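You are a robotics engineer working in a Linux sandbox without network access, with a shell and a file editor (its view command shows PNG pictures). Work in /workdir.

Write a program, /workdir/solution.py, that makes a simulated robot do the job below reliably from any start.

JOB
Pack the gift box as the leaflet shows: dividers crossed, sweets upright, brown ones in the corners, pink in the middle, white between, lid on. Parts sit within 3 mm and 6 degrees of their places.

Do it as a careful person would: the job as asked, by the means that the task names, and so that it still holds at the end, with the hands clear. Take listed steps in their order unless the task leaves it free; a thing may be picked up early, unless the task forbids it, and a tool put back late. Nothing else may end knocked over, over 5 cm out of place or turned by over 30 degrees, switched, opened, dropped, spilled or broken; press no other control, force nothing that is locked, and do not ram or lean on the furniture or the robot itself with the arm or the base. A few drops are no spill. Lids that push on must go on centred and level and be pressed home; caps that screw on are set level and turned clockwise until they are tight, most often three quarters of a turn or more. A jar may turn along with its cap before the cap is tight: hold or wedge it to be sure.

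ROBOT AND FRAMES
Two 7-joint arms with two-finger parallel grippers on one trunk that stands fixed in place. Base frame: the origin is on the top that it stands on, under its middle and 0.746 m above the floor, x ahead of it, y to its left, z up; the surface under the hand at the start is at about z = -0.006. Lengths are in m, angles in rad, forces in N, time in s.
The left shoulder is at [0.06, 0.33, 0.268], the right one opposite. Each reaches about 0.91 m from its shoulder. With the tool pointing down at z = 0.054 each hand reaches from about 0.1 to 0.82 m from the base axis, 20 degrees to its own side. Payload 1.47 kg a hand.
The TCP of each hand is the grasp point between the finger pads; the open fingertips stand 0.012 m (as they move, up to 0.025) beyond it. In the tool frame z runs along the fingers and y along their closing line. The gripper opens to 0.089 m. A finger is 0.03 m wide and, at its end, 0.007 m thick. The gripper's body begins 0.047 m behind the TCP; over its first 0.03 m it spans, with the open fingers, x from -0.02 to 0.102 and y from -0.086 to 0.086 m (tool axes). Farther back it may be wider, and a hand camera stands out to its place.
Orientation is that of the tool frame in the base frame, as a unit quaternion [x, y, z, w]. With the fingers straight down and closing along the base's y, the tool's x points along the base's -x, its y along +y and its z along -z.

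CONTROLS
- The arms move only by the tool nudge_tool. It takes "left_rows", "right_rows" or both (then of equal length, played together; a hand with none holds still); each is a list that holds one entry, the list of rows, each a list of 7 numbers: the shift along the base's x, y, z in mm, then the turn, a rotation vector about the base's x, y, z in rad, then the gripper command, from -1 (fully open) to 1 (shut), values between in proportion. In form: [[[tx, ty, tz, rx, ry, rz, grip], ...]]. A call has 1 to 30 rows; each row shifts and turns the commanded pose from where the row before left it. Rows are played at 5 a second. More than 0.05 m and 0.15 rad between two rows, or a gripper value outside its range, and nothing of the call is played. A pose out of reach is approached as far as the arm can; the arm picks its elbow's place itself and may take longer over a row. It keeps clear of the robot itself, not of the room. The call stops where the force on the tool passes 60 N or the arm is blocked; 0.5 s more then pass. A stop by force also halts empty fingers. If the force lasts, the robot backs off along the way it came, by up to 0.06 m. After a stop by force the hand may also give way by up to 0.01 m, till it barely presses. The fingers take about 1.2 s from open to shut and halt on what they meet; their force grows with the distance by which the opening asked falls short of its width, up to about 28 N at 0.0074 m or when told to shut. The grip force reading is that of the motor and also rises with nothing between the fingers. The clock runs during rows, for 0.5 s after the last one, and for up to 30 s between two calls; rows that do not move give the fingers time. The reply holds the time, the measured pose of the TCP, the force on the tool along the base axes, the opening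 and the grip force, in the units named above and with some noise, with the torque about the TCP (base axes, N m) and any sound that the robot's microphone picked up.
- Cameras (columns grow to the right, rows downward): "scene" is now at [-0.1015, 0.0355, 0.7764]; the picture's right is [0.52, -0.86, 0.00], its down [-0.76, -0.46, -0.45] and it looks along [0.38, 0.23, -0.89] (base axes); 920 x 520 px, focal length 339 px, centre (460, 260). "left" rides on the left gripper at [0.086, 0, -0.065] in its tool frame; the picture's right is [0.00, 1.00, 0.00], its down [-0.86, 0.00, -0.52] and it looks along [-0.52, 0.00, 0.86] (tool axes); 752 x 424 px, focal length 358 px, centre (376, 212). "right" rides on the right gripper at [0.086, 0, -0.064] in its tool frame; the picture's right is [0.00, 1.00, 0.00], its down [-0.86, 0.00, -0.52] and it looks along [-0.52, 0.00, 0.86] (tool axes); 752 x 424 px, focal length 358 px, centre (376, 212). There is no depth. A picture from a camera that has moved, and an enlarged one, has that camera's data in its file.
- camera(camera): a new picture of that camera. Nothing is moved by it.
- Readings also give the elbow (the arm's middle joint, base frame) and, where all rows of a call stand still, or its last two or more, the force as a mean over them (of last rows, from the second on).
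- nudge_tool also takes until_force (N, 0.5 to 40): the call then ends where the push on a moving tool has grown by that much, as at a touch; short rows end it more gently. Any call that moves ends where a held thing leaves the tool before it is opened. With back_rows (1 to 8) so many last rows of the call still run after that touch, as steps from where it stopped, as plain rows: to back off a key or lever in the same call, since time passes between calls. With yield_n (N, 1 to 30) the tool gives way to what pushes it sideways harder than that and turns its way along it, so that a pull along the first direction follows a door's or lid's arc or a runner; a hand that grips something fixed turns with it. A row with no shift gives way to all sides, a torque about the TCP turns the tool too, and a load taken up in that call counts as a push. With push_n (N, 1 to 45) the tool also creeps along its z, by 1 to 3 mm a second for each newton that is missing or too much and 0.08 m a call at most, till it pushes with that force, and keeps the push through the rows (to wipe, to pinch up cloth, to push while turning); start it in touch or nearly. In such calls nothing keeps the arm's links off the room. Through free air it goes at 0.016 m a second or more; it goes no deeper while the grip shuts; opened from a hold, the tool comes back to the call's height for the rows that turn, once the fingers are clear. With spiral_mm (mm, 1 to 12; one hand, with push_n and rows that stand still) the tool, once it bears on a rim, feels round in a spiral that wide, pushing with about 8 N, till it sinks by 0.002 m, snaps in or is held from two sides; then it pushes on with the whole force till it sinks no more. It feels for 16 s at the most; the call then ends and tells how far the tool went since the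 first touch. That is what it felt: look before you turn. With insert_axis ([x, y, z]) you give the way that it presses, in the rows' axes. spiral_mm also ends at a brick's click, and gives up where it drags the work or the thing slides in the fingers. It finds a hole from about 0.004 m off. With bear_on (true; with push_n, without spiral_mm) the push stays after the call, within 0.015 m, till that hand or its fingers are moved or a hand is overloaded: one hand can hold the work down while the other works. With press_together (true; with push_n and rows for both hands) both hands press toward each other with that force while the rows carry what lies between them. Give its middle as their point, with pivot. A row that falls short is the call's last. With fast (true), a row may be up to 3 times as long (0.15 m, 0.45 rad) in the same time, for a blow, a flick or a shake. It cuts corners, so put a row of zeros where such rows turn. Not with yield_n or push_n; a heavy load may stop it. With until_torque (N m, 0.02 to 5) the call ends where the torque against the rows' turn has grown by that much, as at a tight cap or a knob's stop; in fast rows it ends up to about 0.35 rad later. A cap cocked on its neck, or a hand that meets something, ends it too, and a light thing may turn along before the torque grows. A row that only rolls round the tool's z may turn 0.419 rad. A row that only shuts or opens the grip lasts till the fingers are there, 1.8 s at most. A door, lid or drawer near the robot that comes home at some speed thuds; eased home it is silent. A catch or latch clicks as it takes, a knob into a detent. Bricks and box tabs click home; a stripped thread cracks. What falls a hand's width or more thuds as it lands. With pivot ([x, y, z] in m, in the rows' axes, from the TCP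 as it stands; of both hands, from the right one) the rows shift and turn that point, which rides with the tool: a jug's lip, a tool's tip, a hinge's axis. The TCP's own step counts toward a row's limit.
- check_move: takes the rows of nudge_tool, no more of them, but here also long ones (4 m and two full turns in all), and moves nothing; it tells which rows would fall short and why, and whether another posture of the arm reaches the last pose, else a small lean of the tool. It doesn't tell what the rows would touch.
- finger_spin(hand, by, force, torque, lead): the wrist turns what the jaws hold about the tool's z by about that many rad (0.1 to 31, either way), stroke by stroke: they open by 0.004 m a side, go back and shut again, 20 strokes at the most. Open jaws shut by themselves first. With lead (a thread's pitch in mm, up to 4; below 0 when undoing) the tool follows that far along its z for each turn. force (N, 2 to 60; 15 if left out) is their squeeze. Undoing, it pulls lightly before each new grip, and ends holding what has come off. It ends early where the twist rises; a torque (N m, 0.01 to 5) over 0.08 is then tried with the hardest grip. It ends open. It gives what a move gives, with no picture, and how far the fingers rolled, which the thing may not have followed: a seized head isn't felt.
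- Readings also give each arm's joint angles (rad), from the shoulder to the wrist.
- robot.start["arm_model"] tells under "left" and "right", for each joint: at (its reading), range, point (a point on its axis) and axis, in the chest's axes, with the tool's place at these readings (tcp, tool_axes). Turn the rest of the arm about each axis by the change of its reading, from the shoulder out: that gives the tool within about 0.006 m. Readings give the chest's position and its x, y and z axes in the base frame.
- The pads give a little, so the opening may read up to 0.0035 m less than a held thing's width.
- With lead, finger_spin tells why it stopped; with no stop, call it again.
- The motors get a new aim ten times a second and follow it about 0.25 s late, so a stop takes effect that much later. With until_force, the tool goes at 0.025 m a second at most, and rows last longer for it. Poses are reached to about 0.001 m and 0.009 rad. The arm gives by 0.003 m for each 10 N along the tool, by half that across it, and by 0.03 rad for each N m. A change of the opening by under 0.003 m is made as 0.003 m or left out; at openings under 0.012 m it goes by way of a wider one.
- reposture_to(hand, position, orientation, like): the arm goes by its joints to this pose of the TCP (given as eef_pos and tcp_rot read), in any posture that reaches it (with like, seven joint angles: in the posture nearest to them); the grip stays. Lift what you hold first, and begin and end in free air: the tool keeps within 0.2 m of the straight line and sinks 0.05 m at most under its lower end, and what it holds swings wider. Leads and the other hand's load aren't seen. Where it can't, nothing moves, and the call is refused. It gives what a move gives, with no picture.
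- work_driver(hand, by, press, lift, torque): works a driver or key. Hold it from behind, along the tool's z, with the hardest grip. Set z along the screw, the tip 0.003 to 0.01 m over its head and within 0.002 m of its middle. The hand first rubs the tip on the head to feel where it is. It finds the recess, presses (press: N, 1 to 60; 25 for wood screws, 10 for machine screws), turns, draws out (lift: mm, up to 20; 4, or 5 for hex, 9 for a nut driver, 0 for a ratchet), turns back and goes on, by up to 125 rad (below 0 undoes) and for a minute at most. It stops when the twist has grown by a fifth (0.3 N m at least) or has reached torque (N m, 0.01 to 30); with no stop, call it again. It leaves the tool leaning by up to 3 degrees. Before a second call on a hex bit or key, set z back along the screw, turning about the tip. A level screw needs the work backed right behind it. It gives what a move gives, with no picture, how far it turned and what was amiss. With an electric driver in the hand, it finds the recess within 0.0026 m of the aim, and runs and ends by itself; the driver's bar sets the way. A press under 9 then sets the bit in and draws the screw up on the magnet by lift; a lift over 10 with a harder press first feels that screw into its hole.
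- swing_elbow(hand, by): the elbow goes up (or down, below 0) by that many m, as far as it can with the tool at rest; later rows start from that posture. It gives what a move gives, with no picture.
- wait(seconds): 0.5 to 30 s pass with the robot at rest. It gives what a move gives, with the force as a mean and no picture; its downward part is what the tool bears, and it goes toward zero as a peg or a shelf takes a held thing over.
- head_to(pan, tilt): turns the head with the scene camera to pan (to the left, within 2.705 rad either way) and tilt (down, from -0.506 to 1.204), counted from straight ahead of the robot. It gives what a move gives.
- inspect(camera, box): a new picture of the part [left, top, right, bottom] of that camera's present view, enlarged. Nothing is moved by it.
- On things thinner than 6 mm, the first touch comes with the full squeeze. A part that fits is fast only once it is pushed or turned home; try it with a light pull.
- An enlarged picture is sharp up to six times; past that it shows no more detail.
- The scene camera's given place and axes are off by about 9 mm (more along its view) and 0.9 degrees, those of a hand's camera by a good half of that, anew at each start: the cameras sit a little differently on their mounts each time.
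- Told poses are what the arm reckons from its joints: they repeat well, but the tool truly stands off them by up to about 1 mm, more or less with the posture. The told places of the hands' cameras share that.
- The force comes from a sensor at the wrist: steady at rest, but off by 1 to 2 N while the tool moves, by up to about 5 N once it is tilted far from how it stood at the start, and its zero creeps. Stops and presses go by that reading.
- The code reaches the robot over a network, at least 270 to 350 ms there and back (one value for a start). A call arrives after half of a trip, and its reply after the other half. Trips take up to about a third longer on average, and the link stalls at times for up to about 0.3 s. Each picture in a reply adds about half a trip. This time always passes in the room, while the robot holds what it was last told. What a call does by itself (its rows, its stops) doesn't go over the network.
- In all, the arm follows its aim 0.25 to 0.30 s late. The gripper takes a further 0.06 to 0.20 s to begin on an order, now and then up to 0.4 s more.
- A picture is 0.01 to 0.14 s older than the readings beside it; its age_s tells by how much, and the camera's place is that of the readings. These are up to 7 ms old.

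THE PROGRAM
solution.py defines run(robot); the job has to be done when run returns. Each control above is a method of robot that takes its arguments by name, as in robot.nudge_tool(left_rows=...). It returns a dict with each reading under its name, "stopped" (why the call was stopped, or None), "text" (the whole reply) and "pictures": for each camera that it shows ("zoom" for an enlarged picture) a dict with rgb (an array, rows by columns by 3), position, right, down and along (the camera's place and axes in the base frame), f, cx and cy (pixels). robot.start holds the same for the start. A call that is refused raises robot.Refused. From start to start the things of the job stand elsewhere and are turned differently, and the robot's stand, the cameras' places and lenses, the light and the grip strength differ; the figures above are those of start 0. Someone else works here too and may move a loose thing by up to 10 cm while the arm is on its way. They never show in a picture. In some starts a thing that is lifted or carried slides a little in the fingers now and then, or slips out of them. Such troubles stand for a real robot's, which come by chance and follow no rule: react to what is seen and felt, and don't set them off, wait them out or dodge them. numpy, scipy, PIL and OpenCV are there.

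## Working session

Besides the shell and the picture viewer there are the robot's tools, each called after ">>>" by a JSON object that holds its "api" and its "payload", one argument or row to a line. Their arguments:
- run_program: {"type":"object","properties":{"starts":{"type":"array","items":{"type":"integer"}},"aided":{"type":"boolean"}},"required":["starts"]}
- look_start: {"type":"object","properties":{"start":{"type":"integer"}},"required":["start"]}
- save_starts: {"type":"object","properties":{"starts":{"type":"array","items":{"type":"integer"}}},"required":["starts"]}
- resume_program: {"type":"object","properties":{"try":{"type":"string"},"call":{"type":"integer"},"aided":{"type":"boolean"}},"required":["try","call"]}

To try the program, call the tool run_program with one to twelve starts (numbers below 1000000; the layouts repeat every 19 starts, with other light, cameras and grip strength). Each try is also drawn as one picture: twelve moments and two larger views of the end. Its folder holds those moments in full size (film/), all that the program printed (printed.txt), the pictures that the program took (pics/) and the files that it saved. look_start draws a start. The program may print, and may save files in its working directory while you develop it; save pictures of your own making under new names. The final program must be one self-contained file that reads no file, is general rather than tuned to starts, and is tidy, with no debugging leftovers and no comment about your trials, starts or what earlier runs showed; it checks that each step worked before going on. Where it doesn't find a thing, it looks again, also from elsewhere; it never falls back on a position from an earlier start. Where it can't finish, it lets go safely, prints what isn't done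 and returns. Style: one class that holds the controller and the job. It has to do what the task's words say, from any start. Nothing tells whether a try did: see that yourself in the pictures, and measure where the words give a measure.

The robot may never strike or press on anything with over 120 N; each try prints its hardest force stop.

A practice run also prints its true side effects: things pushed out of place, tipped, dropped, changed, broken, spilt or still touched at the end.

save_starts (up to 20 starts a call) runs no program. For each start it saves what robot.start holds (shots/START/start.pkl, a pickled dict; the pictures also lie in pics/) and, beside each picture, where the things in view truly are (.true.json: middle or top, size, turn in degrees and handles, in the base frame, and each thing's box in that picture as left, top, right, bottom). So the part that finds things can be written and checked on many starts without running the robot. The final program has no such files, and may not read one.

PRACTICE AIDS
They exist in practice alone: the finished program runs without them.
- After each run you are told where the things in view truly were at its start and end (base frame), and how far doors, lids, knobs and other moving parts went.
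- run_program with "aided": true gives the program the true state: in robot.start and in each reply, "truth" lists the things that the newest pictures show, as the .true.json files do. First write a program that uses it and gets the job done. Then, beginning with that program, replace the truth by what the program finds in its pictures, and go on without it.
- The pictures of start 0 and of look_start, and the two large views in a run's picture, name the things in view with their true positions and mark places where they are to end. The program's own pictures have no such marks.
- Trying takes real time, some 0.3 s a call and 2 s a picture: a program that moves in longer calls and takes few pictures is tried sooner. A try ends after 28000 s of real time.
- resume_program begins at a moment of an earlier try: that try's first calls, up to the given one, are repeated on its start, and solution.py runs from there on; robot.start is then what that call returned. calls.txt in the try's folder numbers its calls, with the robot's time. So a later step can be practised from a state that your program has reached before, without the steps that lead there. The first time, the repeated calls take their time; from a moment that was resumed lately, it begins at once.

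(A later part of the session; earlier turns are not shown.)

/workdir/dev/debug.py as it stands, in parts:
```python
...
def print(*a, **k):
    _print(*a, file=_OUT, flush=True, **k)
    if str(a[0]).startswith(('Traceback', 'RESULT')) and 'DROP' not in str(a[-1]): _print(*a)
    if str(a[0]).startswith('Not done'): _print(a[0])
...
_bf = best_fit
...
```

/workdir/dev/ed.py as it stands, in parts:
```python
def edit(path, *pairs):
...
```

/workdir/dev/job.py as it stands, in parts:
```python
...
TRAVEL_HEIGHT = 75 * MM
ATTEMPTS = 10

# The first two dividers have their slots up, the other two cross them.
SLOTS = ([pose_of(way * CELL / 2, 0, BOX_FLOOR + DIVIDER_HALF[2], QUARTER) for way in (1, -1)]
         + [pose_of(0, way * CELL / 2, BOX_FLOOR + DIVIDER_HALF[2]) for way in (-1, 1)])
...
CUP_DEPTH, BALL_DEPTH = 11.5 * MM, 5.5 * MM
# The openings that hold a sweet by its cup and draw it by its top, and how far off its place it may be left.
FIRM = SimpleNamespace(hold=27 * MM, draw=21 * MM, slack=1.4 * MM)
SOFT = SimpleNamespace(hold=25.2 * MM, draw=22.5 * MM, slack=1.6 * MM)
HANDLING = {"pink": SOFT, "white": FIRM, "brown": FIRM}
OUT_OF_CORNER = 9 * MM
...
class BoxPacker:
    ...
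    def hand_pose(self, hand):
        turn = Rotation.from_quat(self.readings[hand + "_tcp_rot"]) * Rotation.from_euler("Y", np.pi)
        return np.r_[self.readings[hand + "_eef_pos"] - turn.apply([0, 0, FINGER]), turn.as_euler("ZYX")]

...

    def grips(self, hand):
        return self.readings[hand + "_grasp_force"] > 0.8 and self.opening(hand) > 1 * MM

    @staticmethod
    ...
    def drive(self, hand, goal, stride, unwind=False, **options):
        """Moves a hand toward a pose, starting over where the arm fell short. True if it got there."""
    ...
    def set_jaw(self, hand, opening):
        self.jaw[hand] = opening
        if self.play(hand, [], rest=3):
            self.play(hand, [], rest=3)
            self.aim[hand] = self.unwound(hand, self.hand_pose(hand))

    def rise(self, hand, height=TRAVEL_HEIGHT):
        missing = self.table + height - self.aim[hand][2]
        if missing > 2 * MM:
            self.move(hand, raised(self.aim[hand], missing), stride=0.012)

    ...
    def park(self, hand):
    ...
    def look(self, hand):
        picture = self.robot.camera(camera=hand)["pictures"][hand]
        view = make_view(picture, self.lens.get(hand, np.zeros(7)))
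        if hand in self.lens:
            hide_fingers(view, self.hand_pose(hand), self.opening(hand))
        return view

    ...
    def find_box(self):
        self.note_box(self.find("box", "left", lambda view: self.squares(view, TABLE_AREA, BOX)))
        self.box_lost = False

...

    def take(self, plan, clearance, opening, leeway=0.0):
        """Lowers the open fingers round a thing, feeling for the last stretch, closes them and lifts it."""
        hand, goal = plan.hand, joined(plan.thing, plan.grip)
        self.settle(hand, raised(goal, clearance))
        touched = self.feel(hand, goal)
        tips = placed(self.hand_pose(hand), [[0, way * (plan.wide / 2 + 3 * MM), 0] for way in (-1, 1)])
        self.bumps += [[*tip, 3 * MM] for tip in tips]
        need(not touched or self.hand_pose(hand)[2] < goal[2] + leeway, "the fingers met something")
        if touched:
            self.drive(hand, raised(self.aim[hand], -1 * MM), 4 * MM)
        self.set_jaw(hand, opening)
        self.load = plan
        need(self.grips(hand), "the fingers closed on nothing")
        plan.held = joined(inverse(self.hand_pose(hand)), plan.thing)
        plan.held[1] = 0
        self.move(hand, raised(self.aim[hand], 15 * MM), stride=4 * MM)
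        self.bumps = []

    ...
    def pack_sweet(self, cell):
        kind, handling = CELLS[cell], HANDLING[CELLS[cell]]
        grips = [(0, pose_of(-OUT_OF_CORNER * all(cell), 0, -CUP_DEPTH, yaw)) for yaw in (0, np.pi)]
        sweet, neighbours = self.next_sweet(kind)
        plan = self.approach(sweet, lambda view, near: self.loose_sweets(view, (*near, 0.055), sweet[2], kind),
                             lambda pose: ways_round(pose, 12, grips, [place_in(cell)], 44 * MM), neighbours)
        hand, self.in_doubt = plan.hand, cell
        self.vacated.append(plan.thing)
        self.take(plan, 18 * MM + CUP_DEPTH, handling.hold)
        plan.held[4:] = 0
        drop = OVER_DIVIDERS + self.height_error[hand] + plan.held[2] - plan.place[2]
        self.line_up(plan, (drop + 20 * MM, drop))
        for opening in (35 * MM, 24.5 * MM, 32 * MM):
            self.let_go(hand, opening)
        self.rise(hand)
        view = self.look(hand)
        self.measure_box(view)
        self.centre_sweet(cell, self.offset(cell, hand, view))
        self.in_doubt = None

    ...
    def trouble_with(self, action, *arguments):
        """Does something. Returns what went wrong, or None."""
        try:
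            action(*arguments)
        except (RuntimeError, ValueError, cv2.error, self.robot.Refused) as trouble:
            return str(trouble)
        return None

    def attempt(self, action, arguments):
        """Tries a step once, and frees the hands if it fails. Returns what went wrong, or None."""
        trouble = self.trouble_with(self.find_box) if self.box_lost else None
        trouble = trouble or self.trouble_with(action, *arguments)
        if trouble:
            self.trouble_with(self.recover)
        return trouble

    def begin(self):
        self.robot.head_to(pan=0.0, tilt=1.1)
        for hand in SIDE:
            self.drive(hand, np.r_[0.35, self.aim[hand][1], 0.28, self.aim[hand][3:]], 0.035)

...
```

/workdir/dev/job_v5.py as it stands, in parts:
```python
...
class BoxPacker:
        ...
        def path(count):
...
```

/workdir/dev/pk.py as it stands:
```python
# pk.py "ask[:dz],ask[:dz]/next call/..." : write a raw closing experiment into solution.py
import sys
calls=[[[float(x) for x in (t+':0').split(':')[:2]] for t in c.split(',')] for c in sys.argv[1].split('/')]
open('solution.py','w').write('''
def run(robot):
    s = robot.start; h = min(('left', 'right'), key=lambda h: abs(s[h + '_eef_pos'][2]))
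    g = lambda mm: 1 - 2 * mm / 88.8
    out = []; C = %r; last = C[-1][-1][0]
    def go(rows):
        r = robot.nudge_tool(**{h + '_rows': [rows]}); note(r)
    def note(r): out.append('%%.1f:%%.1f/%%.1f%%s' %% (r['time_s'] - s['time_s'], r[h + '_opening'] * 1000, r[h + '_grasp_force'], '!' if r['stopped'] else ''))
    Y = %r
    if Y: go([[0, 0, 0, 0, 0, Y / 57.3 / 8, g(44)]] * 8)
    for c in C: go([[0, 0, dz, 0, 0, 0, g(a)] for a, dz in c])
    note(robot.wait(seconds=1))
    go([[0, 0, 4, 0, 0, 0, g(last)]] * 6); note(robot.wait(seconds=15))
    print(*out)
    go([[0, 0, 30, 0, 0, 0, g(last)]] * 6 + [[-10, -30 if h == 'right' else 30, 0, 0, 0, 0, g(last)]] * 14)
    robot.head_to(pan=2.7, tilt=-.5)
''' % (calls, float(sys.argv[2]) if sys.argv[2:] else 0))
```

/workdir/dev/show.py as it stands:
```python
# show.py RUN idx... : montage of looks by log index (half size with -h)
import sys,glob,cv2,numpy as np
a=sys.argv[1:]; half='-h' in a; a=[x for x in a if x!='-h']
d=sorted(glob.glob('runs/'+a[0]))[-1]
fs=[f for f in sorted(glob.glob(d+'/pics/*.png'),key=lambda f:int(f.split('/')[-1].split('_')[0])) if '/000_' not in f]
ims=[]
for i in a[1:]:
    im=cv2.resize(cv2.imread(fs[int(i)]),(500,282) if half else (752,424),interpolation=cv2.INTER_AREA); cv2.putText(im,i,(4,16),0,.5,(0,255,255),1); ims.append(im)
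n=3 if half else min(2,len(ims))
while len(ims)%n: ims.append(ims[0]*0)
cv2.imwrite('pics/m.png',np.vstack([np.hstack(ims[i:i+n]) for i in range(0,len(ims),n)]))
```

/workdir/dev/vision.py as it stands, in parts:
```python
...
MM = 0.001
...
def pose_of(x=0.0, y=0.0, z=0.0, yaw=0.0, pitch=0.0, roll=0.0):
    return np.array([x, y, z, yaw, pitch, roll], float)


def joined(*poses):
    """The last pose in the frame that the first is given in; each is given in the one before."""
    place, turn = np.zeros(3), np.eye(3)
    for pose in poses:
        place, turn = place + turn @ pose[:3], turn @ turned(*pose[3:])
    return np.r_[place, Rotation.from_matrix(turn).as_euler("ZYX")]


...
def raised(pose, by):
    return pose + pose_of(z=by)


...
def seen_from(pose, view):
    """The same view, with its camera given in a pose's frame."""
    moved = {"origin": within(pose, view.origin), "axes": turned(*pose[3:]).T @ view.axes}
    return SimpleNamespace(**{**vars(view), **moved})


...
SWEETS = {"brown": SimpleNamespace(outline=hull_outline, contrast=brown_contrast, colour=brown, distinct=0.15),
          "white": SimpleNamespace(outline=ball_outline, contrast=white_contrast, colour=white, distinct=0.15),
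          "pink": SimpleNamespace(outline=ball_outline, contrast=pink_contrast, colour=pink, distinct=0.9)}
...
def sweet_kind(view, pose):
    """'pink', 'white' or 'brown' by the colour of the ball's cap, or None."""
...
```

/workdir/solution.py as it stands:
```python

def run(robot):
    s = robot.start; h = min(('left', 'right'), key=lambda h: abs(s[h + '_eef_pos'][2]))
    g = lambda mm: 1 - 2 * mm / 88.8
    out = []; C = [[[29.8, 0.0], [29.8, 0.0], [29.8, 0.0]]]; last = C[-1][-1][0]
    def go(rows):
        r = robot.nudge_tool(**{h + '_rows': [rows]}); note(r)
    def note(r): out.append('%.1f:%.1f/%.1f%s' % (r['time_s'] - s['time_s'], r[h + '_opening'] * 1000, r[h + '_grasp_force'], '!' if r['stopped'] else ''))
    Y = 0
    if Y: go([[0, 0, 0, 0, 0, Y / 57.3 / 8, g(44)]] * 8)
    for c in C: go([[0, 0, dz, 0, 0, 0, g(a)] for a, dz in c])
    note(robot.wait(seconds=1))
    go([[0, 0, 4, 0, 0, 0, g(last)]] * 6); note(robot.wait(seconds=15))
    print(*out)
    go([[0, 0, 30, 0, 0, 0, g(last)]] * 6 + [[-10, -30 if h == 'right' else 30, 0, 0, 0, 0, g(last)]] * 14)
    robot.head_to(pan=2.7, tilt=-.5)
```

>>> {"api": "resume_program", "payload": {
  "try": "089_start318",
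  "call": 199
}}

```text
start 318: the program ran to its end; ended at 461 s after 6 calls; force stops 0; side effects: sweet strawberry1 is still touched; picture: runs/114_start318/film.png
truly, at the start (base frame, m): 
truly, at the end (base frame, m): strawberry sweet middle [0.2, -0.744, 0.215], turned 138.0 degrees; spiked wheel middle [0.24, -0.994, 0.0], turned -27.0 degrees; sugar rose middle [0.281, 0.979, 0.022], turned 115.0 degrees; birthday candle middle [0.4, 0.969, 0.038], turned -95.0 degrees; sugar rose middle [0.285, 1.029, 0.022], turned 45.0 degrees
1.7:30.4/1.6 3.4:30.4/1.5 5.5:30.4/1.5 21.3:30.4/1.3
```

>>> {"api": "resume_program", "payload": {
  "try": "095_start408",
  "call": 238
}}

```text
start 408: the program ran to its end; ended at 508 s after 6 calls; force stops 0; side effects: sweet strawberry1 is still touched; picture: runs/115_start408/film.png
truly, at the start (base frame, m): 
truly, at the end (base frame, m): chocolate sweet middle [0.218, -0.269, 0.013], turned -133.0 degrees; strawberry sweet middle [0.205, -0.716, 0.217], turned 149.0 degrees; birthday candle middle [0.336, 1.008, 0.038], turned -91.0 degrees
2.0:30.5/3.1 3.9:30.5/2.9 5.9:30.5/2.8 21.8:30.5/2.7
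```

```bash
cd /workdir; sed -i "s/    print(\*out)/    import math; q = s[h + '_tcp_rot']; print('yaw %%.1f' %% math.degrees(-2 * math.atan2(q[0], q[1])), *out)/" dev/pk.py && python dev/pk.py "25.2,25.2,25.2" 15
```

```text
(no output)
```

>>> {"api": "resume_program", "payload": {
  "try": "110_start414",
  "call": 198
}}

```text
start 414: the program ran to its end; ended at 462 s after 7 calls; force stops 0; side effects: sweet strawberry1 broken; sweet strawberry1 is still touched; picture: runs/116_start414/film.png
truly, at the start (base frame, m): gift box middle [0.285, 0.039, 0.012], turned -84.0 degrees; gold divider middle [0.147, 0.204, 0.009], turned -77.0 degrees; gold divider middle [0.191, 0.214, 0.009], turned -77.0 degrees; gold divider middle [0.235, 0.224, 0.009], turned -77.0 degrees; gold divider middle [0.279, 0.234, 0.009], turned -77.0 degrees; chocolate sweet middle [0.239, -0.139, 0.012], turned 132.0 degrees; chocolate sweet middle [0.225, -0.201, 0.012], turned 179.0 degrees; chocolate sweet middle [0.21, -0.263, 0.012], turned -134.0 degrees; chocolate sweet middle [0.301, -0.153, 0.012], turned -87.0 degrees; coconut sweet middle [0.287, -0.216, 0.012], turned -40.0 degrees; coconut sweet middle [0.272, -0.278, 0.012], turned 7.0 degrees; coconut sweet middle [0.364, -0.168, 0.012], turned 54.0 degrees; coconut sweet middle [0.349, -0.23, 0.012], turned 101.0 degrees; strawberry sweet middle [0.335, -0.292, 0.012], turned 148.0 degrees; gift box lid middle [0.284, 0.431, 0.013], turned 86.0 degrees; leaflet middle [0.559, 0.15, 0.125], turned -75.0 degrees
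truly, at the end (base frame, m): strawberry sweet middle [0.195, -0.712, 0.216], turned 148.0 degrees; spiked wheel middle [0.254, -0.948, -0.001], turned -24.0 degrees; sugar rose middle [0.188, 1.025, 0.021], turned 118.0 degrees
yaw -30.2 2.5:44.0/0.2 4.9:25.7/0.9 6.8:25.7/1.9 8.9:25.7/2.6 24.7:25.7/2.9
```

```bash
cd /workdir && python dev/pk.py "25.2,25.2,25.2" 30
```

```text
(no output)
```

>>> {"api": "resume_program", "payload": {
  "try": "110_start414",
  "call": 198
}}

```text
start 414: the program ran to its end; ended at 462 s after 7 calls; force stops 0; side effects: sweet strawberry1 broken; sweet strawberry1 is still touched; picture: runs/117_start414/film.png
truly, at the start (base frame, m): gift box middle [0.285, 0.039, 0.012], turned -84.0 degrees; gold divider middle [0.147, 0.204, 0.009], turned -77.0 degrees; gold divider middle [0.191, 0.214, 0.009], turned -77.0 degrees; gold divider middle [0.235, 0.224, 0.009], turned -77.0 degrees; gold divider middle [0.279, 0.234, 0.009], turned -77.0 degrees; chocolate sweet middle [0.239, -0.139, 0.012], turned 132.0 degrees; chocolate sweet middle [0.225, -0.201, 0.012], turned 179.0 degrees; chocolate sweet middle [0.21, -0.263, 0.012], turned -134.0 degrees; chocolate sweet middle [0.301, -0.153, 0.012], turned -87.0 degrees; coconut sweet middle [0.287, -0.216, 0.012], turned -40.0 degrees; coconut sweet middle [0.272, -0.278, 0.012], turned 7.0 degrees; coconut sweet middle [0.364, -0.168, 0.012], turned 54.0 degrees; coconut sweet middle [0.349, -0.23, 0.012], turned 101.0 degrees; strawberry sweet middle [0.335, -0.292, 0.012], turned 148.0 degrees; gift box lid middle [0.284, 0.431, 0.013], turned 86.0 degrees; leaflet middle [0.559, 0.15, 0.125], turned -75.0 degrees
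truly, at the end (base frame, m): strawberry sweet middle [0.214, -0.656, 0.217], turned 148.0 degrees; spiked wheel middle [0.254, -0.948, -0.001], turned -24.0 degrees; sugar rose middle [0.188, 1.025, 0.021], turned 118.0 degrees
yaw -30.2 2.5:44.0/0.2 4.9:26.7/4.9 6.7:27.3/3.2 8.8:27.3/2.9 24.6:27.3/3.1
```

```bash
cd /workdir && cat > solution.py <<'E'
def run(robot):
    s = robot.start; h = 'right'
    g = lambda mm: 1 - 2 * mm / 88.8
    r = robot.nudge_tool(right_rows=[[[0.01, 0, 0, 0, 0, 0, g(29.8)]]])
    print('%.2f %.1f/%.1f' % (r['time_s'] - s['time_s'], r[h + '_opening'] * 1000, r[h + '_grasp_force']), r['stopped'])
    for i in range(8):
        r = robot.inspect(camera=h, box=[251, 150, 501, 291])
        print(r.get('time_s'), r['pictures']['zoom'].get('age_s'), [(t['size'], t.get('tilt')) for t in r.get('truth') or [] if t['name'][:4] == 'stra'])
    robot.nudge_tool(right_rows=[[[0, 0, 30, 0, 0, 0, g(29.8)]] * 6 + [[-10, -30, 0, 0, 0, 0, g(29.8)]] * 14])
    robot.head_to(pan=2.7, tilt=-.5)
E
```

```text
(no output)
```

>>> {"api": "resume_program", "payload": {
  "try": "063_start33",
  "call": 32,
  "aided": true
}}

```text
start 33: the program ran to its end; ended at 84 s after 11 calls; force stops 0; side effects: none; picture: runs/118_start33/film.png
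truly, at the start (base frame, m): 
truly, at the end (base frame, m): coconut sweet middle [0.283, -0.299, 0.012], turned -3.0 degrees; strawberry sweet middle [0.341, -0.324, 0.012], turned 135.0 degrees; spiked wheel middle [0.24, -0.994, 0.0], turned -27.0 degrees; birthday candle middle [0.4, 0.969, 0.038], turned -95.0 degrees
2.10 32.3/0.3 stopped in row 1 (right hand): the held thing left the tool; the commanded pose is now the measured one
None 0.032 []
None 0.026 []
None 0.03 []
None 0.037 []
None 0.028 []
None 0.022 []
None 0.032 []
None 0.05 []
```

```bash
cd /workdir && python dev/show.py 118_start33 -8 -7 -6 -5 -4 -1 -h; ls runs/118_start33/pics runs/118_start33/film | head -60
```

```text
runs/118_start33/film:
00_68s.png
01_68s.png
02_73s.png
03_73s.png
04_73s.png
05_73s.png
06_80s.png
07_80s.png
08_80s.png
09_80s.png
10_84s.png
11_84s.png

runs/118_start33/pics:
046_zoom.json
046_zoom.png
047_zoom.json
047_zoom.png
048_zoom.json
048_zoom.png
049_zoom.json
049_zoom.png
051_zoom.json
051_zoom.png
052_zoom.json
052_zoom.png
053_zoom.json
053_zoom.png
054_zoom.json
054_zoom.png
```

View /workdir/pics/m.png

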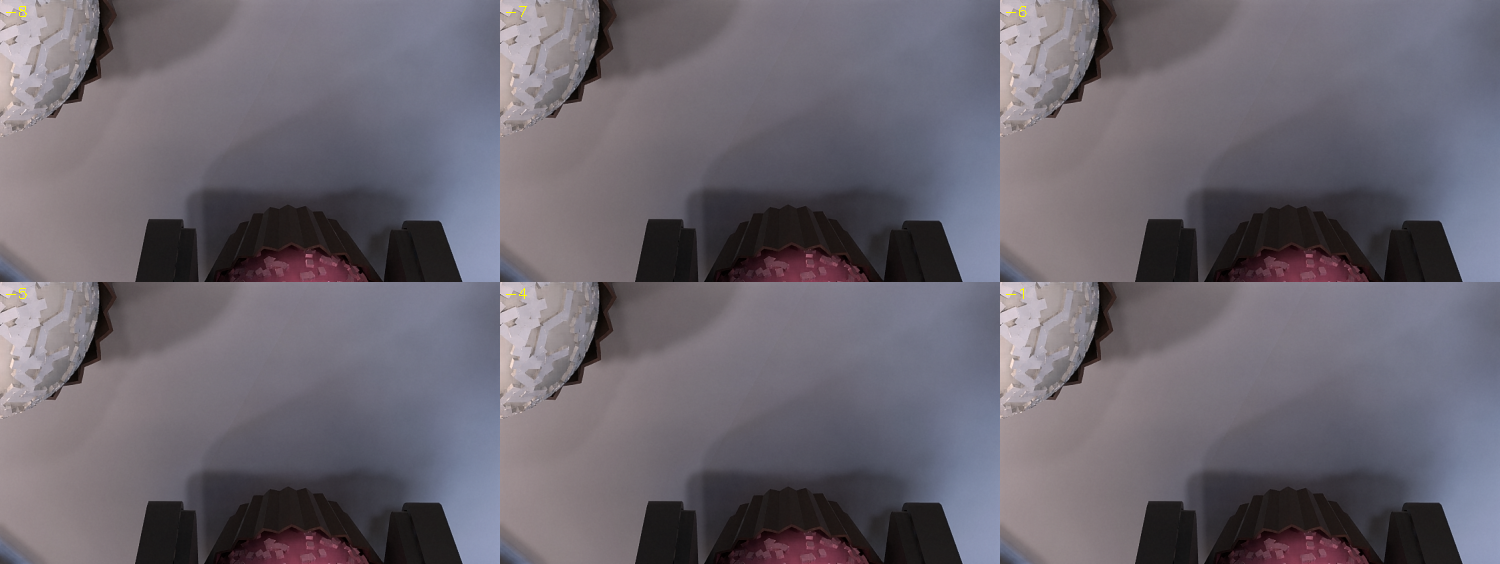

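```bash
cd /workdir && cat > dev/pk2.py <<'E'
# pk2.py "ask[:dz[:dy[:dx[:dyaw]]]][*n],.../next call/..." : raw closing experiment, shifts in tool axes
import sys
def rows(c):
    out=[]
    for t in c.split(','):
        t,n=(t.split('*')+['1'])[:2]
        out+=[[float(x) for x in (t+':0:0:0:0').split(':')[:5]]]*int(n)
    return out
calls=[rows(c) for c in sys.argv[1].split('/')]
open('solution.py','w').write('''
import math
def run(robot):
    s = robot.start; h = min(('left', 'right'), key=lambda h: abs(s[h + '_eef_pos'][2]))
    g = lambda mm: 1 - 2 * mm / 88.8
    q = s[h + '_tcp_rot']; y = -2 * math.atan2(q[0], q[1]); c_, s_ = math.cos(y), math.sin(y)
    out = []; C = %r; last = C[-1][-1][0]
    def go(rows):
        r = robot.nudge_tool(**{h + '_rows': [rows]}); note(r)
    def note(r): out.append('%%.1f/%%.1f%%s' %% (r[h + '_opening'] * 1000, r[h + '_grasp_force'], '!' if r['stopped'] else ''))
    for c in C: go([[c_ * dx - s_ * dy, s_ * dx + c_ * dy, dz, 0, 0, dw / 57.3, g(a)] for a, dz, dy, dx, dw in c])
    out.append('|'); note(robot.wait(seconds=1))
    go([[0, 0, 4, 0, 0, 0, g(last)]] * 6); note(robot.wait(seconds=15))
    print(*out)
    go([[0, 0, 30, 0, 0, 0, g(last)]] * 6 + [[-10, -30 if h == 'right' else 30, 0, 0, 0, 0, g(last)]] * 14)
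    robot.head_to(pan=2.7, tilt=-.5)
''' % (calls,))
E
python dev/pk2.py "35.4*2/32*4/35*2/31.6*4/34.7*2/31.2*4/34.4*2/30.8*4/34*2/30.4*4"
```

```text
(no output)
```

>>> {"api": "resume_program", "payload": {
  "try": "063_start33",
  "call": 32
}}

```text
start 33: the program ran to its end; ended at 113 s after 15 calls; force stops 0; side effects: sweet strawberry1 is still touched; picture: runs/119_start33/film.png
truly, at the start (base frame, m): 
truly, at the end (base frame, m): strawberry sweet middle [0.202, -0.744, 0.217], turned 138.0 degrees; spiked wheel middle [0.24, -0.994, 0.0], turned -27.0 degrees; birthday candle middle [0.4, 0.969, 0.038], turned -95.0 degrees
35.8/0.1 32.0/0.0 34.9/0.2 32.0/0.1 34.9/0.0 31.4/0.1 33.9/0.1 31.4/0.4 33.9/0.1 30.4/0.3 | 30.4/0.5 30.4/0.7 30.4/0.3
```

>>> {"api": "resume_program", "payload": {
  "try": "089_start318",
  "call": 199
}}

```text
start 318: the program ran to its end; ended at 474 s after 15 calls; force stops 0; side effects: sweet strawberry1 is still touched; picture: runs/120_start318/film.png
truly, at the start (base frame, m): 
truly, at the end (base frame, m): strawberry sweet middle [0.2, -0.744, 0.216], turned 138.0 degrees; spiked wheel middle [0.24, -0.994, 0.0], turned -27.0 degrees; sugar rose middle [0.281, 0.979, 0.022], turned 115.0 degrees; birthday candle middle [0.4, 0.969, 0.038], turned -95.0 degrees; sugar rose middle [0.285, 1.029, 0.022], turned 45.0 degrees
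35.6/0.1 31.6/0.1 34.8/0.1 31.6/0.1 34.8/0.0 31.2/0.4 34.8/0.1 31.2/0.3 34.0/0.1 30.8/1.2 | 30.8/1.5 30.8/0.8 30.8/1.0
```

>>> {"api": "resume_program", "payload": {
  "try": "110_start414",
  "call": 198
}}

```text
start 414: the program ran to its end; ended at 473 s after 15 calls; force stops 0; side effects: none; picture: runs/121_start414/film.png
truly, at the start (base frame, m): gift box middle [0.285, 0.039, 0.012], turned -84.0 degrees; gold divider middle [0.147, 0.204, 0.009], turned -77.0 degrees; gold divider middle [0.191, 0.214, 0.009], turned -77.0 degrees; gold divider middle [0.235, 0.224, 0.009], turned -77.0 degrees; gold divider middle [0.279, 0.234, 0.009], turned -77.0 degrees; chocolate sweet middle [0.239, -0.139, 0.012], turned 132.0 degrees; chocolate sweet middle [0.225, -0.201, 0.012], turned 179.0 degrees; chocolate sweet middle [0.21, -0.263, 0.012], turned -134.0 degrees; chocolate sweet middle [0.301, -0.153, 0.012], turned -87.0 degrees; coconut sweet middle [0.287, -0.216, 0.012], turned -40.0 degrees; coconut sweet middle [0.272, -0.278, 0.012], turned 7.0 degrees; coconut sweet middle [0.364, -0.168, 0.012], turned 54.0 degrees; coconut sweet middle [0.349, -0.23, 0.012], turned 101.0 degrees; strawberry sweet middle [0.335, -0.292, 0.012], turned 148.0 degrees; gift box lid middle [0.284, 0.431, 0.013], turned 86.0 degrees; leaflet middle [0.559, 0.15, 0.125], turned -75.0 degrees
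truly, at the end (base frame, m): spiked wheel middle [0.254, -0.948, -0.001], turned -24.0 degrees; sugar rose middle [0.188, 1.025, 0.021], turned 118.0 degrees
36.0/0.0 31.9/0.6 34.7/0.0 31.9/0.3 35.3/0.0 31.3/0.3 34.4/0.1 30.7/0.0! 33.5/0.0 30.4/0.0 | 30.4/0.0 30.4/0.1 30.4/0.0
```

```bash
cd /workdir; python dev/pk2.py "35.4*2/32*4/35*2/31.2*4"; cat dev/debug.py | head -80; cat dev/build.sh
```

```text
# ================= debug tail
import sys, pickle, traceback
np.set_printoptions(precision=2, suppress=True, linewidth=200)
_LOG = []
_OUT = open('debug.txt', 'w'); _print = print
def print(*a, **k):
    _print(*a, file=_OUT, flush=True, **k)
    if str(a[0]).startswith(('Traceback', 'RESULT')) and 'DROP' not in str(a[-1]): _print(*a)
    if str(a[0]).startswith('Not done'): _print(a[0])
def _p(p): return None if p is None else np.r_[p[:3] * 1000, np.degrees(p[3:])].round(1).tolist()
_fit = fit
def fit(views, model, prior, spread, *a, **k):
    r = _fit(views, model, prior, spread, *a, **k)
    fr = sys._getframe(1)
    if fr.f_code.co_qualname.startswith('BoxPacker') and fr.f_code.co_name != 'offset':
        name = [n for n, m in dict(BOX=BOX, LID=LID, DIV=DIVIDER, **SWEETS).items() if m is model] or ['?']
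        print('    fit', fr.f_code.co_name, name[0], _p(r[0]), 'd', _p(r[0] - prior), round(float(r[1]), 2))
        _LOG[-1].setdefault('fits', []).append((name[0], np.array(prior), r[0], views[0].origin, views[0].axes))
    return r
_bf = best_fit
def best_fit(view, model, guesses, *a):
    r = _bf(view, model, guesses, *a); fr = sys._getframe(1)
    if 'self' in fr.f_locals:
        name = [n for n, m in dict(BOX=BOX, LID=LID, DIV=DIVIDER, **SWEETS).items() if m is model] or ['?']
        print('    fit', fr.f_code.co_name, name[0], _p(r[0]), 'd', _p(r[0] - guesses[0]), round(float(r[1]), 2))
        _LOG[-1].setdefault('fits', []).append((name[0], np.array(guesses[0]), r[0], view.origin, view.axes))
    return r
_fl = fit_lens
def fit_lens(*a):
    r = _fl(*a); print('    lens', _p(r[0][:6]), round(r[0][6], 4), _p(r[1]), r[2]); return r
class _Robot:
    def __init__(s, r): s.r = r; s.start = r.start; s.Refused = r.Refused; s.n = 0; s.job = None
    def __getattr__(s, name):
        def call(**k):
            s.n += 1
            r = getattr(s.r, name)(**k)
            if r.get('pictures'):
                fr = sys._getframe(2); cam = k.get('camera'); j = s.job
                e = dict(n=s.n, cam=cam, where=fr.f_code.co_name, line=fr.f_lineno, truth=r.get('truth'), lens=j.lens.get(cam), box=j.box, table=j.table,
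                         state=pickle.dumps({k: getattr(j, k) for k in ('dividers_in', 'packed', 'vacated', 'spilt', 'in_doubt', 'rack_place', 'height_error', 'lid_place', 'mishap')}), zoom=name == 'inspect',
                         hand=j.hand_pose(cam) if cam in SIDE else None, opening=j.opening(cam) if cam in SIDE else None)
                _LOG.append(e); print('   look', len(_LOG) - 1, 'call', s.n, cam, e['where'])
            if name == 'nudge_tool' and 'short' in r['text']: print('   FELL call', s.n, [l for l in r['text'].split('\n') if 'short' in l][0][:260])
            if r.get('stopped') and 'as much as was asked' not in r['stopped']:
                print('   STOPPED call', s.n, r['stopped'])
            if name == 'check_move' and 'every row' not in r['text']: print('   check', list(k), r['text'][:130].replace('\n', ' '))
            for line in r['text'].split('\n'):
                if 'sound' in line or 'heard' in line or 'thud' in line: print('   SOUND call', s.n, line)
            return r
        return call
def _rel(truth):
    box = [t for t in truth or [] if t['name'] == 'gift box']
    if not box: return 'no truth'
    b = pose_of(*box[0]['centre'][:2], box[0]['foot_top_z'][0], wrapped(np.radians(box[0]['yaw']), QUARTER)); out = []
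    for t in truth:
        p = within(b, t['centre']) * 1000; z = round((t['foot_top_z'][0] - b[2]) * 1000); n = t['name'].split()[-1 if 'sweet' not in t['name'] else 0][:4]
        if n in ('box', 'leaf'): continue
        if abs(p[:2]).max() > 75:
            if t['tilt'] > 3: out.append('%s@%s t%d!' % (n, t['centre'], t['tilt']))
            continue
        e = wrapped(p[:2], 48 if 'sweet' in t['name'] else 24)
        out.append('%s %.1f z%d%s' % (n, np.hypot(*e), z, ' t%d' % t['tilt'] if t['tilt'] else ''))
    return '; '.join(out)
def _wrap(name):
    f = getattr(BoxPacker, name)
    def g(self, *a, **k):
        if name in _TOP: print('>>', name, [x for x in a if isinstance(x, (str, int)) or x.__class__ is tuple and isinstance(x[0], int)], 'call', self.robot.n, 't', self.readings['time_s'])
        r = f(self, *a, **k)
        if name == 'choose' and r: print('  plan', r.hand, _p(r.thing), _p(r.grip), _p(r.place))
        elif name == 'examine':
            T = [t for t in _LOG[-2]['truth'] or [] if t['name'].endswith('sweet')]; t = min(T, key=lambda t: apart(t['centre'], r.pose if r else a[0]), default=None)
            print('  examined', r and (r.kind, _p(r.pose), round(float(r.share), 2), len(r.neighbours)), t and (t['name'][:4], t['centre'], t['tilt']))
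        elif name == 'offset': print('  OFFSET', sys._getframe(1).f_code.co_name, a[0], (r * 1000).round(1), 'hand', ((turned(self.box[3] - self.aim[a[1]][3]) @ np.r_[r.clip(-1, 1), 0])[:2] * 1000).round(1))
        elif name == 'strays': print('  strays', [(_p(p), round(float(s), 2)) for p, s in r[1] if s > .3])
        elif name == 'drive':
            if not r and 'until_force' not in k: print('   SHORT call', self.robot.n, a[0], _p(a[1]), _p(self.hand_pose(a[0])))
        elif name == 'feel':
            if r: print('   touch call', self.robot.n, _p(self.hand_pose(a[0]) - a[1])[:3], self.readings[a[0] + '_ft_force'], self.readings[a[0] + '_moment'])
#!/bin/sh
# build.sh [extra files...]: vision + job + extras -> solution.py
cd /workdir && cat dev/vision.py dev/job.py "$@" > solution.py && python -m py_compile solution.py && rm -rf __pycache__ && wc -l solution.py
```

>>> {"api": "resume_program", "payload": {
  "try": "110_start414",
  "call": 198
}}

```text
start 414: the program ran to its end; ended at 464 s after 9 calls; force stops 0; side effects: sweet strawberry1 is still touched; picture: runs/122_start414/film.png
truly, at the start (base frame, m): gift box middle [0.285, 0.039, 0.012], turned -84.0 degrees; gold divider middle [0.147, 0.204, 0.009], turned -77.0 degrees; gold divider middle [0.191, 0.214, 0.009], turned -77.0 degrees; gold divider middle [0.235, 0.224, 0.009], turned -77.0 degrees; gold divider middle [0.279, 0.234, 0.009], turned -77.0 degrees; chocolate sweet middle [0.239, -0.139, 0.012], turned 132.0 degrees; chocolate sweet middle [0.225, -0.201, 0.012], turned 179.0 degrees; chocolate sweet middle [0.21, -0.263, 0.012], turned -134.0 degrees; chocolate sweet middle [0.301, -0.153, 0.012], turned -87.0 degrees; coconut sweet middle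 [0.287, -0.216, 0.012], turned -40.0 degrees; coconut sweet middle [0.272, -0.278, 0.012], turned 7.0 degrees; coconut sweet middle [0.364, -0.168, 0.012], turned 54.0 degrees; coconut sweet middle [0.349, -0.23, 0.012], turned 101.0 degrees; strawberry sweet middle [0.335, -0.292, 0.012], turned 148.0 degrees; gift box lid middle [0.284, 0.431, 0.013], turned 86.0 degrees; leaflet middle [0.559, 0.15, 0.125], turned -75.0 degrees
truly, at the end (base frame, m): strawberry sweet middle [0.195, -0.712, 0.216], turned 148.0 degrees; spiked wheel middle [0.254, -0.948, -0.001], turned -24.0 degrees; sugar rose middle [0.188, 1.025, 0.021], turned 118.0 degrees
36.0/0.0 31.9/0.6 34.7/0.0 31.3/0.5 | 31.3/0.4 31.3/0.8 31.3/0.7
```

```bash
cd /workdir && cp dev/job.py dev/job_095.py && cat dev/ed.py | head -20; sed -n 80,140p dev/debug.py
```

```text
def edit(path, *pairs):
    s = open(path).read()
    for a, b in zip(pairs[::2], pairs[1::2]):
        if isinstance(a, tuple):
            i = s.index(a[0]); j = s.index(a[1], i + 1); s = s[:i] + b + s[j:]
        else:
            assert s.count(a) == 1, (s.count(a), a); s = s.replace(a, b)
    open(path, 'w').write(s)
            if r: print('   touch call', self.robot.n, _p(self.hand_pose(a[0]) - a[1])[:3], self.readings[a[0] + '_ft_force'], self.readings[a[0] + '_moment'])
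        elif name == 'settle':
            e = self.hand_pose(a[0]) - a[1]; e[3] = wrapped(e[3]); print('    settle', _p(e), 'jaw %.1f/%.1f' % (self.opening(a[0]) * 1000, self.readings[a[0] + '_grasp_force']))
        elif name == 'set_jaw': print('    jaw %.1f -> %.1f/%.1f' % (a[1] * 1000, self.opening(a[0]) * 1000, self.readings[a[0] + '_grasp_force']))
        elif name == 'trouble_with':
            if r: print('RESULT trouble', a[0].__name__, [x for x in a[1:] if isinstance(x, (str, int)) or x.__class__ is tuple and isinstance(x[0], int)], 'call', self.robot.n, r)
        elif name == 'attempt' and _LOG: print('   TRUTH', _rel(_LOG[-1]['truth']))
        return r
    g.__name__ = name
    setattr(BoxPacker, name, g)
_TOP = [n for n in vars(BoxPacker) if n.split('_')[0] in ('pack', 'put', 'calibrate', 'take', 'line', 'recover', 'stand', 'centre', 'lower', 'press', 'check', 'draw', 'shift', 'free', 'fallen', 'pick', 'strays') or n == 'hand_over']
for _n in _TOP + ['choose', 'drive', 'settle', 'feel', 'set_jaw', 'trouble_with', 'attempt', 'examine', 'offset']: _wrap(_n)
def run(robot):
    r = _Robot(robot); r.job = BoxPacker(r)
    try:
        _main(r.job)
    except Exception:
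        print(traceback.format_exc())
    print('END t', r.job.readings['time_s'], 'calls', r.n)
    pickle.dump(_LOG, open('log.pkl', 'wb'))
def _main(job):
    job.begin(); job.work()
```

```bash
cd /workdir && python - <<'E'
import sys; sys.path.insert(0,'dev')
from ed import edit
edit('dev/job.py',
'''FIRM = SimpleNamespace(hold=27 * MM, draw=21 * MM, slack=1.4 * MM)
SOFT = SimpleNamespace(hold=25.2 * MM, draw=22.5 * MM, slack=1.6 * MM)
''','''FIRM = SimpleNamespace(hold=27 * MM, gently=False, draw=21 * MM, slack=1.4 * MM)
SOFT = SimpleNamespace(hold=31.8 * MM, gently=True, draw=22.5 * MM, slack=1.6 * MM)
''',
'''ATTEMPTS = 10
''','''ATTEMPTS = 10
# The least grip forces that stand out from the noise in a mean of readings and in a single one.
FAINT_GRIP, PLAIN_GRIP = 0.2, 0.7
''',
'''    def grips(self, hand):
        return self.readings[hand + "_grasp_force"] > 0.8 and self.opening(hand) > 1 * MM
''','''    def grip_force(self, hand):
        forces = [self.readings[hand + "_grasp_force"]]
        while np.mean(forces) <= PLAIN_GRIP and len(forces) < 5:
            self.readings.update(self.robot.wait(seconds=0.5))
            forces.append(self.readings[hand + "_grasp_force"])
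        return np.mean(forces)

    def grips(self, hand):
        return self.grip_force(hand) > FAINT_GRIP and self.opening(hand) > 1 * MM
''',
'''    def rise(self, hand, height=TRAVEL_HEIGHT):
''','''    def close_gently(self, hand, widest):
        """Closes the fingers a little further each time, until they have only just taken hold."""
        touch = 0.0
        for opening in widest - np.arange(0, 7, 0.3) * MM:
            self.set_jaw(hand, opening + 3.3 * MM)
            self.set_jaw(hand, opening)
            force = self.grip_force(hand)
            if force > FAINT_GRIP:
                touch = max(touch, self.opening(hand))
                if force > PLAIN_GRIP or self.opening(hand) < touch - 0.25 * MM:
                    return

    def rise(self, hand, height=TRAVEL_HEIGHT):
''',
'def take(self, plan, clearance, opening, leeway=0.0):','def take(self, plan, clearance, opening, leeway=0.0, gently=False):',
'''        self.set_jaw(hand, opening)
        self.load = plan
''','''        if gently:
            self.close_gently(hand, opening)
        else:
            self.set_jaw(hand, opening)
        self.load = plan
''',
'self.take(plan, 18 * MM + CUP_DEPTH, handling.hold)','self.take(plan, 18 * MM + CUP_DEPTH, handling.hold, gently=handling.gently)')
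E
cat > dev/p3.py <<'E'
# pink-only harness: no dividers
def _main(j):
    h = 'right'; out = []
    j.begin(); j.find_box()
    for _ in range(3):
        if j.trouble_with(j.calibrate, h) is None: break
        if j.box_lost: j.find_box()
    j.lens['left'] = np.zeros(7); st = j.strain; j.strain = lambda hand, p: st(hand, p) + 9 * (hand == 'left')
    j.height_error = dict(left=0, right=0)
    gf = j.grip_force; cg = j.close_gently; lg = j.let_go; of = j.offset
    def grip_force(hand):
        f = gf(hand); s = '%.1f/%.1f' % (j.opening(hand) * 1000, f); print('   gf', s, 'call', j.robot.n)
        if f > .15 or out: out.append(s if s[:4] != grip_force.last else s[4:]); grip_force.last = s[:4]
        return f
    grip_force.last = ''
    def close_gently(*a): print('CLOSE call', j.robot.n); cg(*a); out.append('|')
    def offset(*a): r = of(*a); out.append('o%.1f' % (np.linalg.norm(r) * 1000)); return r
    j.grip_force, j.close_gently, j.offset = grip_force, close_gently, offset
    for _ in range(3):
        if j.attempt(j.pack_sweet, ((0, 0),)) is None or j.in_doubt: break
    print('RESULT', *out)
    j.park(h); j.park('left'); j.robot.head_to(pan=2.7, tilt=-.5)
    j.drive('right', pose_of(.3, -.5, .35, -1.3, .9), .035); j.drive('left', pose_of(.3, .5, .35, 1.3, .9), .035)
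E
dev/build.sh dev/debug.py dev/p3.py; python -c "print([s for s in range(500,700) if s%19 in (1,3,9,13,14,18)])"
```

```text
1804 solution.py
[503, 507, 508, 512, 514, 516, 522, 526, 527, 531, 533, 535, 541, 545, 546, 550, 552, 554, 560, 564, 565, 569, 571, 573, 579, 583, 584, 588, 590, 592, 598, 602, 603, 607, 609, 611, 617, 621, 622, 626, 628, 630, 636, 640, 641, 645, 647, 649, 655, 659, 660, 664, 666, 668, 674, 678, 679, 683, 685, 687, 693, 697, 698]
```

>>> {"api": "run_program", "payload": {
  "starts": [33,47,37,41,3,60,79,22,18,318,408,414],
  "aided": true
}}

```text
start 33: the program ran to its end; ended at 174 s after 92 calls; force stops 0; side effects: none; picture: runs/123_start33/film.png
truly, at the start (base frame, m): 
truly, at the end (base frame, m): 
RESULT 30.7/0.4 /0.5 30.4/1.0 | /1.0 30.1/0.3 /0.5 o0.7

start 47: the program ran to its end; ended at 138 s after 65 calls; force stops 0; side effects: none; picture: runs/123_start47/film.png
truly, at the start (base frame, m): 
truly, at the end (base frame, m): 
RESULT 32.0/0.2 31.6/1.2 | /1.2 /0.8 /0.4 o0.9

start 37: the program ran to its end; ended at 200 s after 109 calls; force stops 0; side effects: none; picture: runs/123_start37/film.png
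truly, at the start (base frame, m): 
truly, at the end (base frame, m): 
RESULT 30.7/0.5 /0.3 /0.3 30.0/0.4 | /0.3 /0.3 /0.5 o0.8

start 41: the program ran to its end; ended at 173 s after 86 calls; force stops 0; side effects: none; picture: runs/123_start41/film.png
truly, at the start (base frame, m): 
truly, at the end (base frame, m): 
RESULT 31.4/0.4 /0.1 30.7/0.6 | /0.9 /0.5 /0.4 o1.5

start 3: the program ran to its end; ended at 162 s after 78 calls; force stops 0; side effects: none; picture: runs/123_start3/film.png
truly, at the start (base frame, m): 
truly, at the end (base frame, m): 
RESULT 31.5/0.5 /0.3 31.2/1.2 | /1.2 /0.8 /0.5 o0.5

start 60: the program ran to its end; ended at 179 s after 87 calls; force stops 0; side effects: none; picture: runs/123_start60/film.png
truly, at the start (base frame, m): 
truly, at the end (base frame, m): 
RESULT trouble calibrate ['right'] call 15 something is in the box
RESULT 31.6/0.4 /0.8 | /0.9 /0.5 /0.3 o1.1

start 79: the program ran to its end; ended at 154 s after 73 calls; force stops 0; side effects: none; picture: runs/123_start79/film.png
truly, at the start (base frame, m): 
truly, at the end (base frame, m): 
RESULT 31.9/0.3 /0.3 31.2/0.9 | /0.9 /0.6 /1.2 o0.7

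start 22: the program ran to its end; ended at 154 s after 73 calls; force stops 0; side effects: none; picture: runs/123_start22/film.png
truly, at the start (base frame, m): 
truly, at the end (base frame, m): 
RESULT 31.6/0.6 /0.8 | /1.2 /0.3 /0.5 o0.7

start 18: the program ran to its end; ended at 195 s after 103 calls; force stops 0; side effects: none; picture: runs/123_start18/film.png
truly, at the start (base frame, m): 
truly, at the end (base frame, m): gift box middle [0.334, 0.046, 0.019], turned -76.0 degrees; chocolate sweet middle [0.244, -0.112, 0.018], turned 122.0 degrees; chocolate sweet middle [0.219, -0.171, 0.018], turned 169.0 degrees; chocolate sweet middle [0.194, -0.23, 0.018], turned -144.0 degrees; chocolate sweet middle [0.303, -0.137, 0.018], turned -97.0 degrees; coconut sweet middle [0.278, -0.196, 0.018], turned -50.0 degrees; coconut sweet middle [0.253, -0.255, 0.018], turned -3.0 degrees; coconut sweet middle [0.362, -0.162, 0.018], turned 44.0 degrees; coconut sweet middle [0.337, -0.221, 0.018], turned 91.0 degrees; strawberry sweet middle [0.334, 0.047, 0.018], turned -178.0 degrees; gift box lid middle [0.511, 0.436, 0.019], turned -163.0 degrees
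RESULT 31.0/0.8 | /0.8 /0.3 /0.4 o2.0 o2.1 o0.9

start 318: the program ran to its end; ended at 133 s after 62 calls; force stops 0; side effects: none; picture: runs/123_start318/film.png
truly, at the start (base frame, m): 
truly, at the end (base frame, m): 
RESULT trouble pack_sweet [(0, 0)] call 45 it slipped out of the fingers
RESULT 31.2/0.8 | /0.8 /0.2 /0.4

start 408: the program ran to its end; ended at 152 s after 70 calls; force stops 0; side effects: none; picture: runs/123_start408/film.png
truly, at the start (base frame, m): 
truly, at the end (base frame, m): 
RESULT 32.1/0.3 /0.4 31.3/0.8 | /1.2 /0.8 /0.8 o0.5

start 414: the program ran to its end; ended at 155 s after 76 calls; force stops 0; side effects: none; picture: runs/123_start414/film.png
truly, at the start (base frame, m): gift box middle [0.285, 0.039, 0.012], turned -84.0 degrees; gold divider middle [0.147, 0.204, 0.009], turned -77.0 degrees; gold divider middle [0.191, 0.214, 0.009], turned -77.0 degrees; gold divider middle [0.235, 0.224, 0.009], turned -77.0 degrees; gold divider middle [0.279, 0.234, 0.009], turned -77.0 degrees; chocolate sweet middle [0.239, -0.139, 0.012], turned 132.0 degrees; chocolate sweet middle [0.225, -0.201, 0.012], turned 179.0 degrees; chocolate sweet middle [0.21, -0.263, 0.012], turned -134.0 degrees; chocolate sweet middle [0.301, -0.153, 0.012], turned -87.0 degrees; coconut sweet middle [0.287, -0.216, 0.012], turned -40.0 degrees; coconut sweet middle [0.272, -0.278, 0.012], turned 7.0 degrees; coconut sweet middle [0.364, -0.168, 0.012], turned 54.0 degrees; coconut sweet middle [0.349, -0.23, 0.012], turned 101.0 degrees; strawberry sweet middle [0.335, -0.292, 0.012], turned 148.0 degrees; gift box lid middle [0.284, 0.431, 0.013], turned 86.0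 degrees; leaflet middle [0.559, 0.15, 0.125], turned -75.0 degrees
truly, at the end (base frame, m): gift box middle [0.285, 0.039, 0.012], turned -84.0 degrees; chocolate sweet middle [0.239, -0.139, 0.012], turned 132.0 degrees; chocolate sweet middle [0.225, -0.201, 0.012], turned 179.0 degrees; chocolate sweet middle [0.21, -0.263, 0.012], turned -134.0 degrees; chocolate sweet middle [0.301, -0.153, 0.012], turned -87.0 degrees; coconut sweet middle [0.287, -0.216, 0.012], turned -40.0 degrees; coconut sweet middle [0.272, -0.278, 0.012], turned 7.0 degrees; coconut sweet middle [0.364, -0.168, 0.012], turned 54.0 degrees; coconut sweet middle [0.349, -0.23, 0.012], turned 101.0 degrees; strawberry sweet middle [0.284, 0.038, 0.012], turned -177.0 degrees
RESULT 31.6/0.4 /0.4 31.3/1.3 | /1.3 /0.3 /0.8 o1.1
```

```bash
cd /workdir && python - <<'E'
import sys; sys.path.insert(0,'dev')
from ed import edit
edit('dev/job.py',
'''        return self.grip_force(hand) > FAINT_GRIP and self.opening(hand) > 1 * MM
''','''        """Whether the fingers hold something. The soft sweet is held too lightly to go by the force alone."""
        if self.grip_force(hand) > FAINT_GRIP:
            return self.opening(hand) > 1 * MM
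        return sweet_kind(self.look(hand), joined(self.hand_pose(hand), pose_of(z=BALL_DEPTH))) == "pink"
''')
edit('dev/p3.py',
'''    j.grip_force, j.close_gently''','''    mb = j.measure_box
    def measure_box(view):
        if j.load is not None:
            p, s = _bf(seen_from(j.hand_pose(j.load.hand), view), SWEETS['pink'], [raised(j.load.held, -d) for d in (0, .005, .01)], [.0005, .001, .005, 0, 0, 0], .004)
            out.append('s%.0f' % ((j.load.held - p)[2] * 1000) + '?' * int(s < .5) + 'X' * (sweet_kind(view, joined(j.hand_pose(j.load.hand), pose_of(z=BALL_DEPTH))) != 'pink'))
        return mb(view)
    j.measure_box = measure_box
    j.grip_force, j.close_gently''',
'''    j.drive('right', pose_of(.3, -.5, .35, -1.3, .9), .035); j.drive('left', pose_of(.3, .5, .35, 1.3, .9), .035)''',
'''    j.drive('right', pose_of(.3, -.6, .3, -1.5, -.3), .035); j.drive('left', pose_of(.3, .6, .3, 1.5, -.3), .035)''')
E
dev/build.sh dev/debug.py dev/p3.py; grep -h "gf " runs/123_*/debug.txt | awk '{split($2,a,"/"); print a[2]}' | sort | uniq -c; grep -h -c "left the tool" runs/123_*/debug.txt | tr '\n' ' '; grep -B8 -A3 "something is in" runs/123_start60/debug.txt | cut -c1-200
```

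```text
1814 solution.py
      3 0.0
     12 0.1
      2 0.2
     13 0.3
     11 0.4
      9 0.5
      3 0.6
     12 0.8
      4 0.9
      2 1.0
      7 1.2
      2 1.3
0 0 0 0 0 0 0 0 0 0 0 0    look 0 call 8 scene sightings
>> calibrate ['right'] call 8 t 18.9
   look 1 call 11 right calibrate
   look 2 call 13 right calibrate
   touch call 15 [0.4, 0.4, 9.3] [-0.2, 0.2, 0.7] [-0.06, -0.02, -0.01]
RESULT trouble calibrate ['right'] call 15 something is in the box
>> calibrate ['right'] call 15 t 38.5
   look 3 call 18 right calibrate
   look 4 call 20 right calibrate
```

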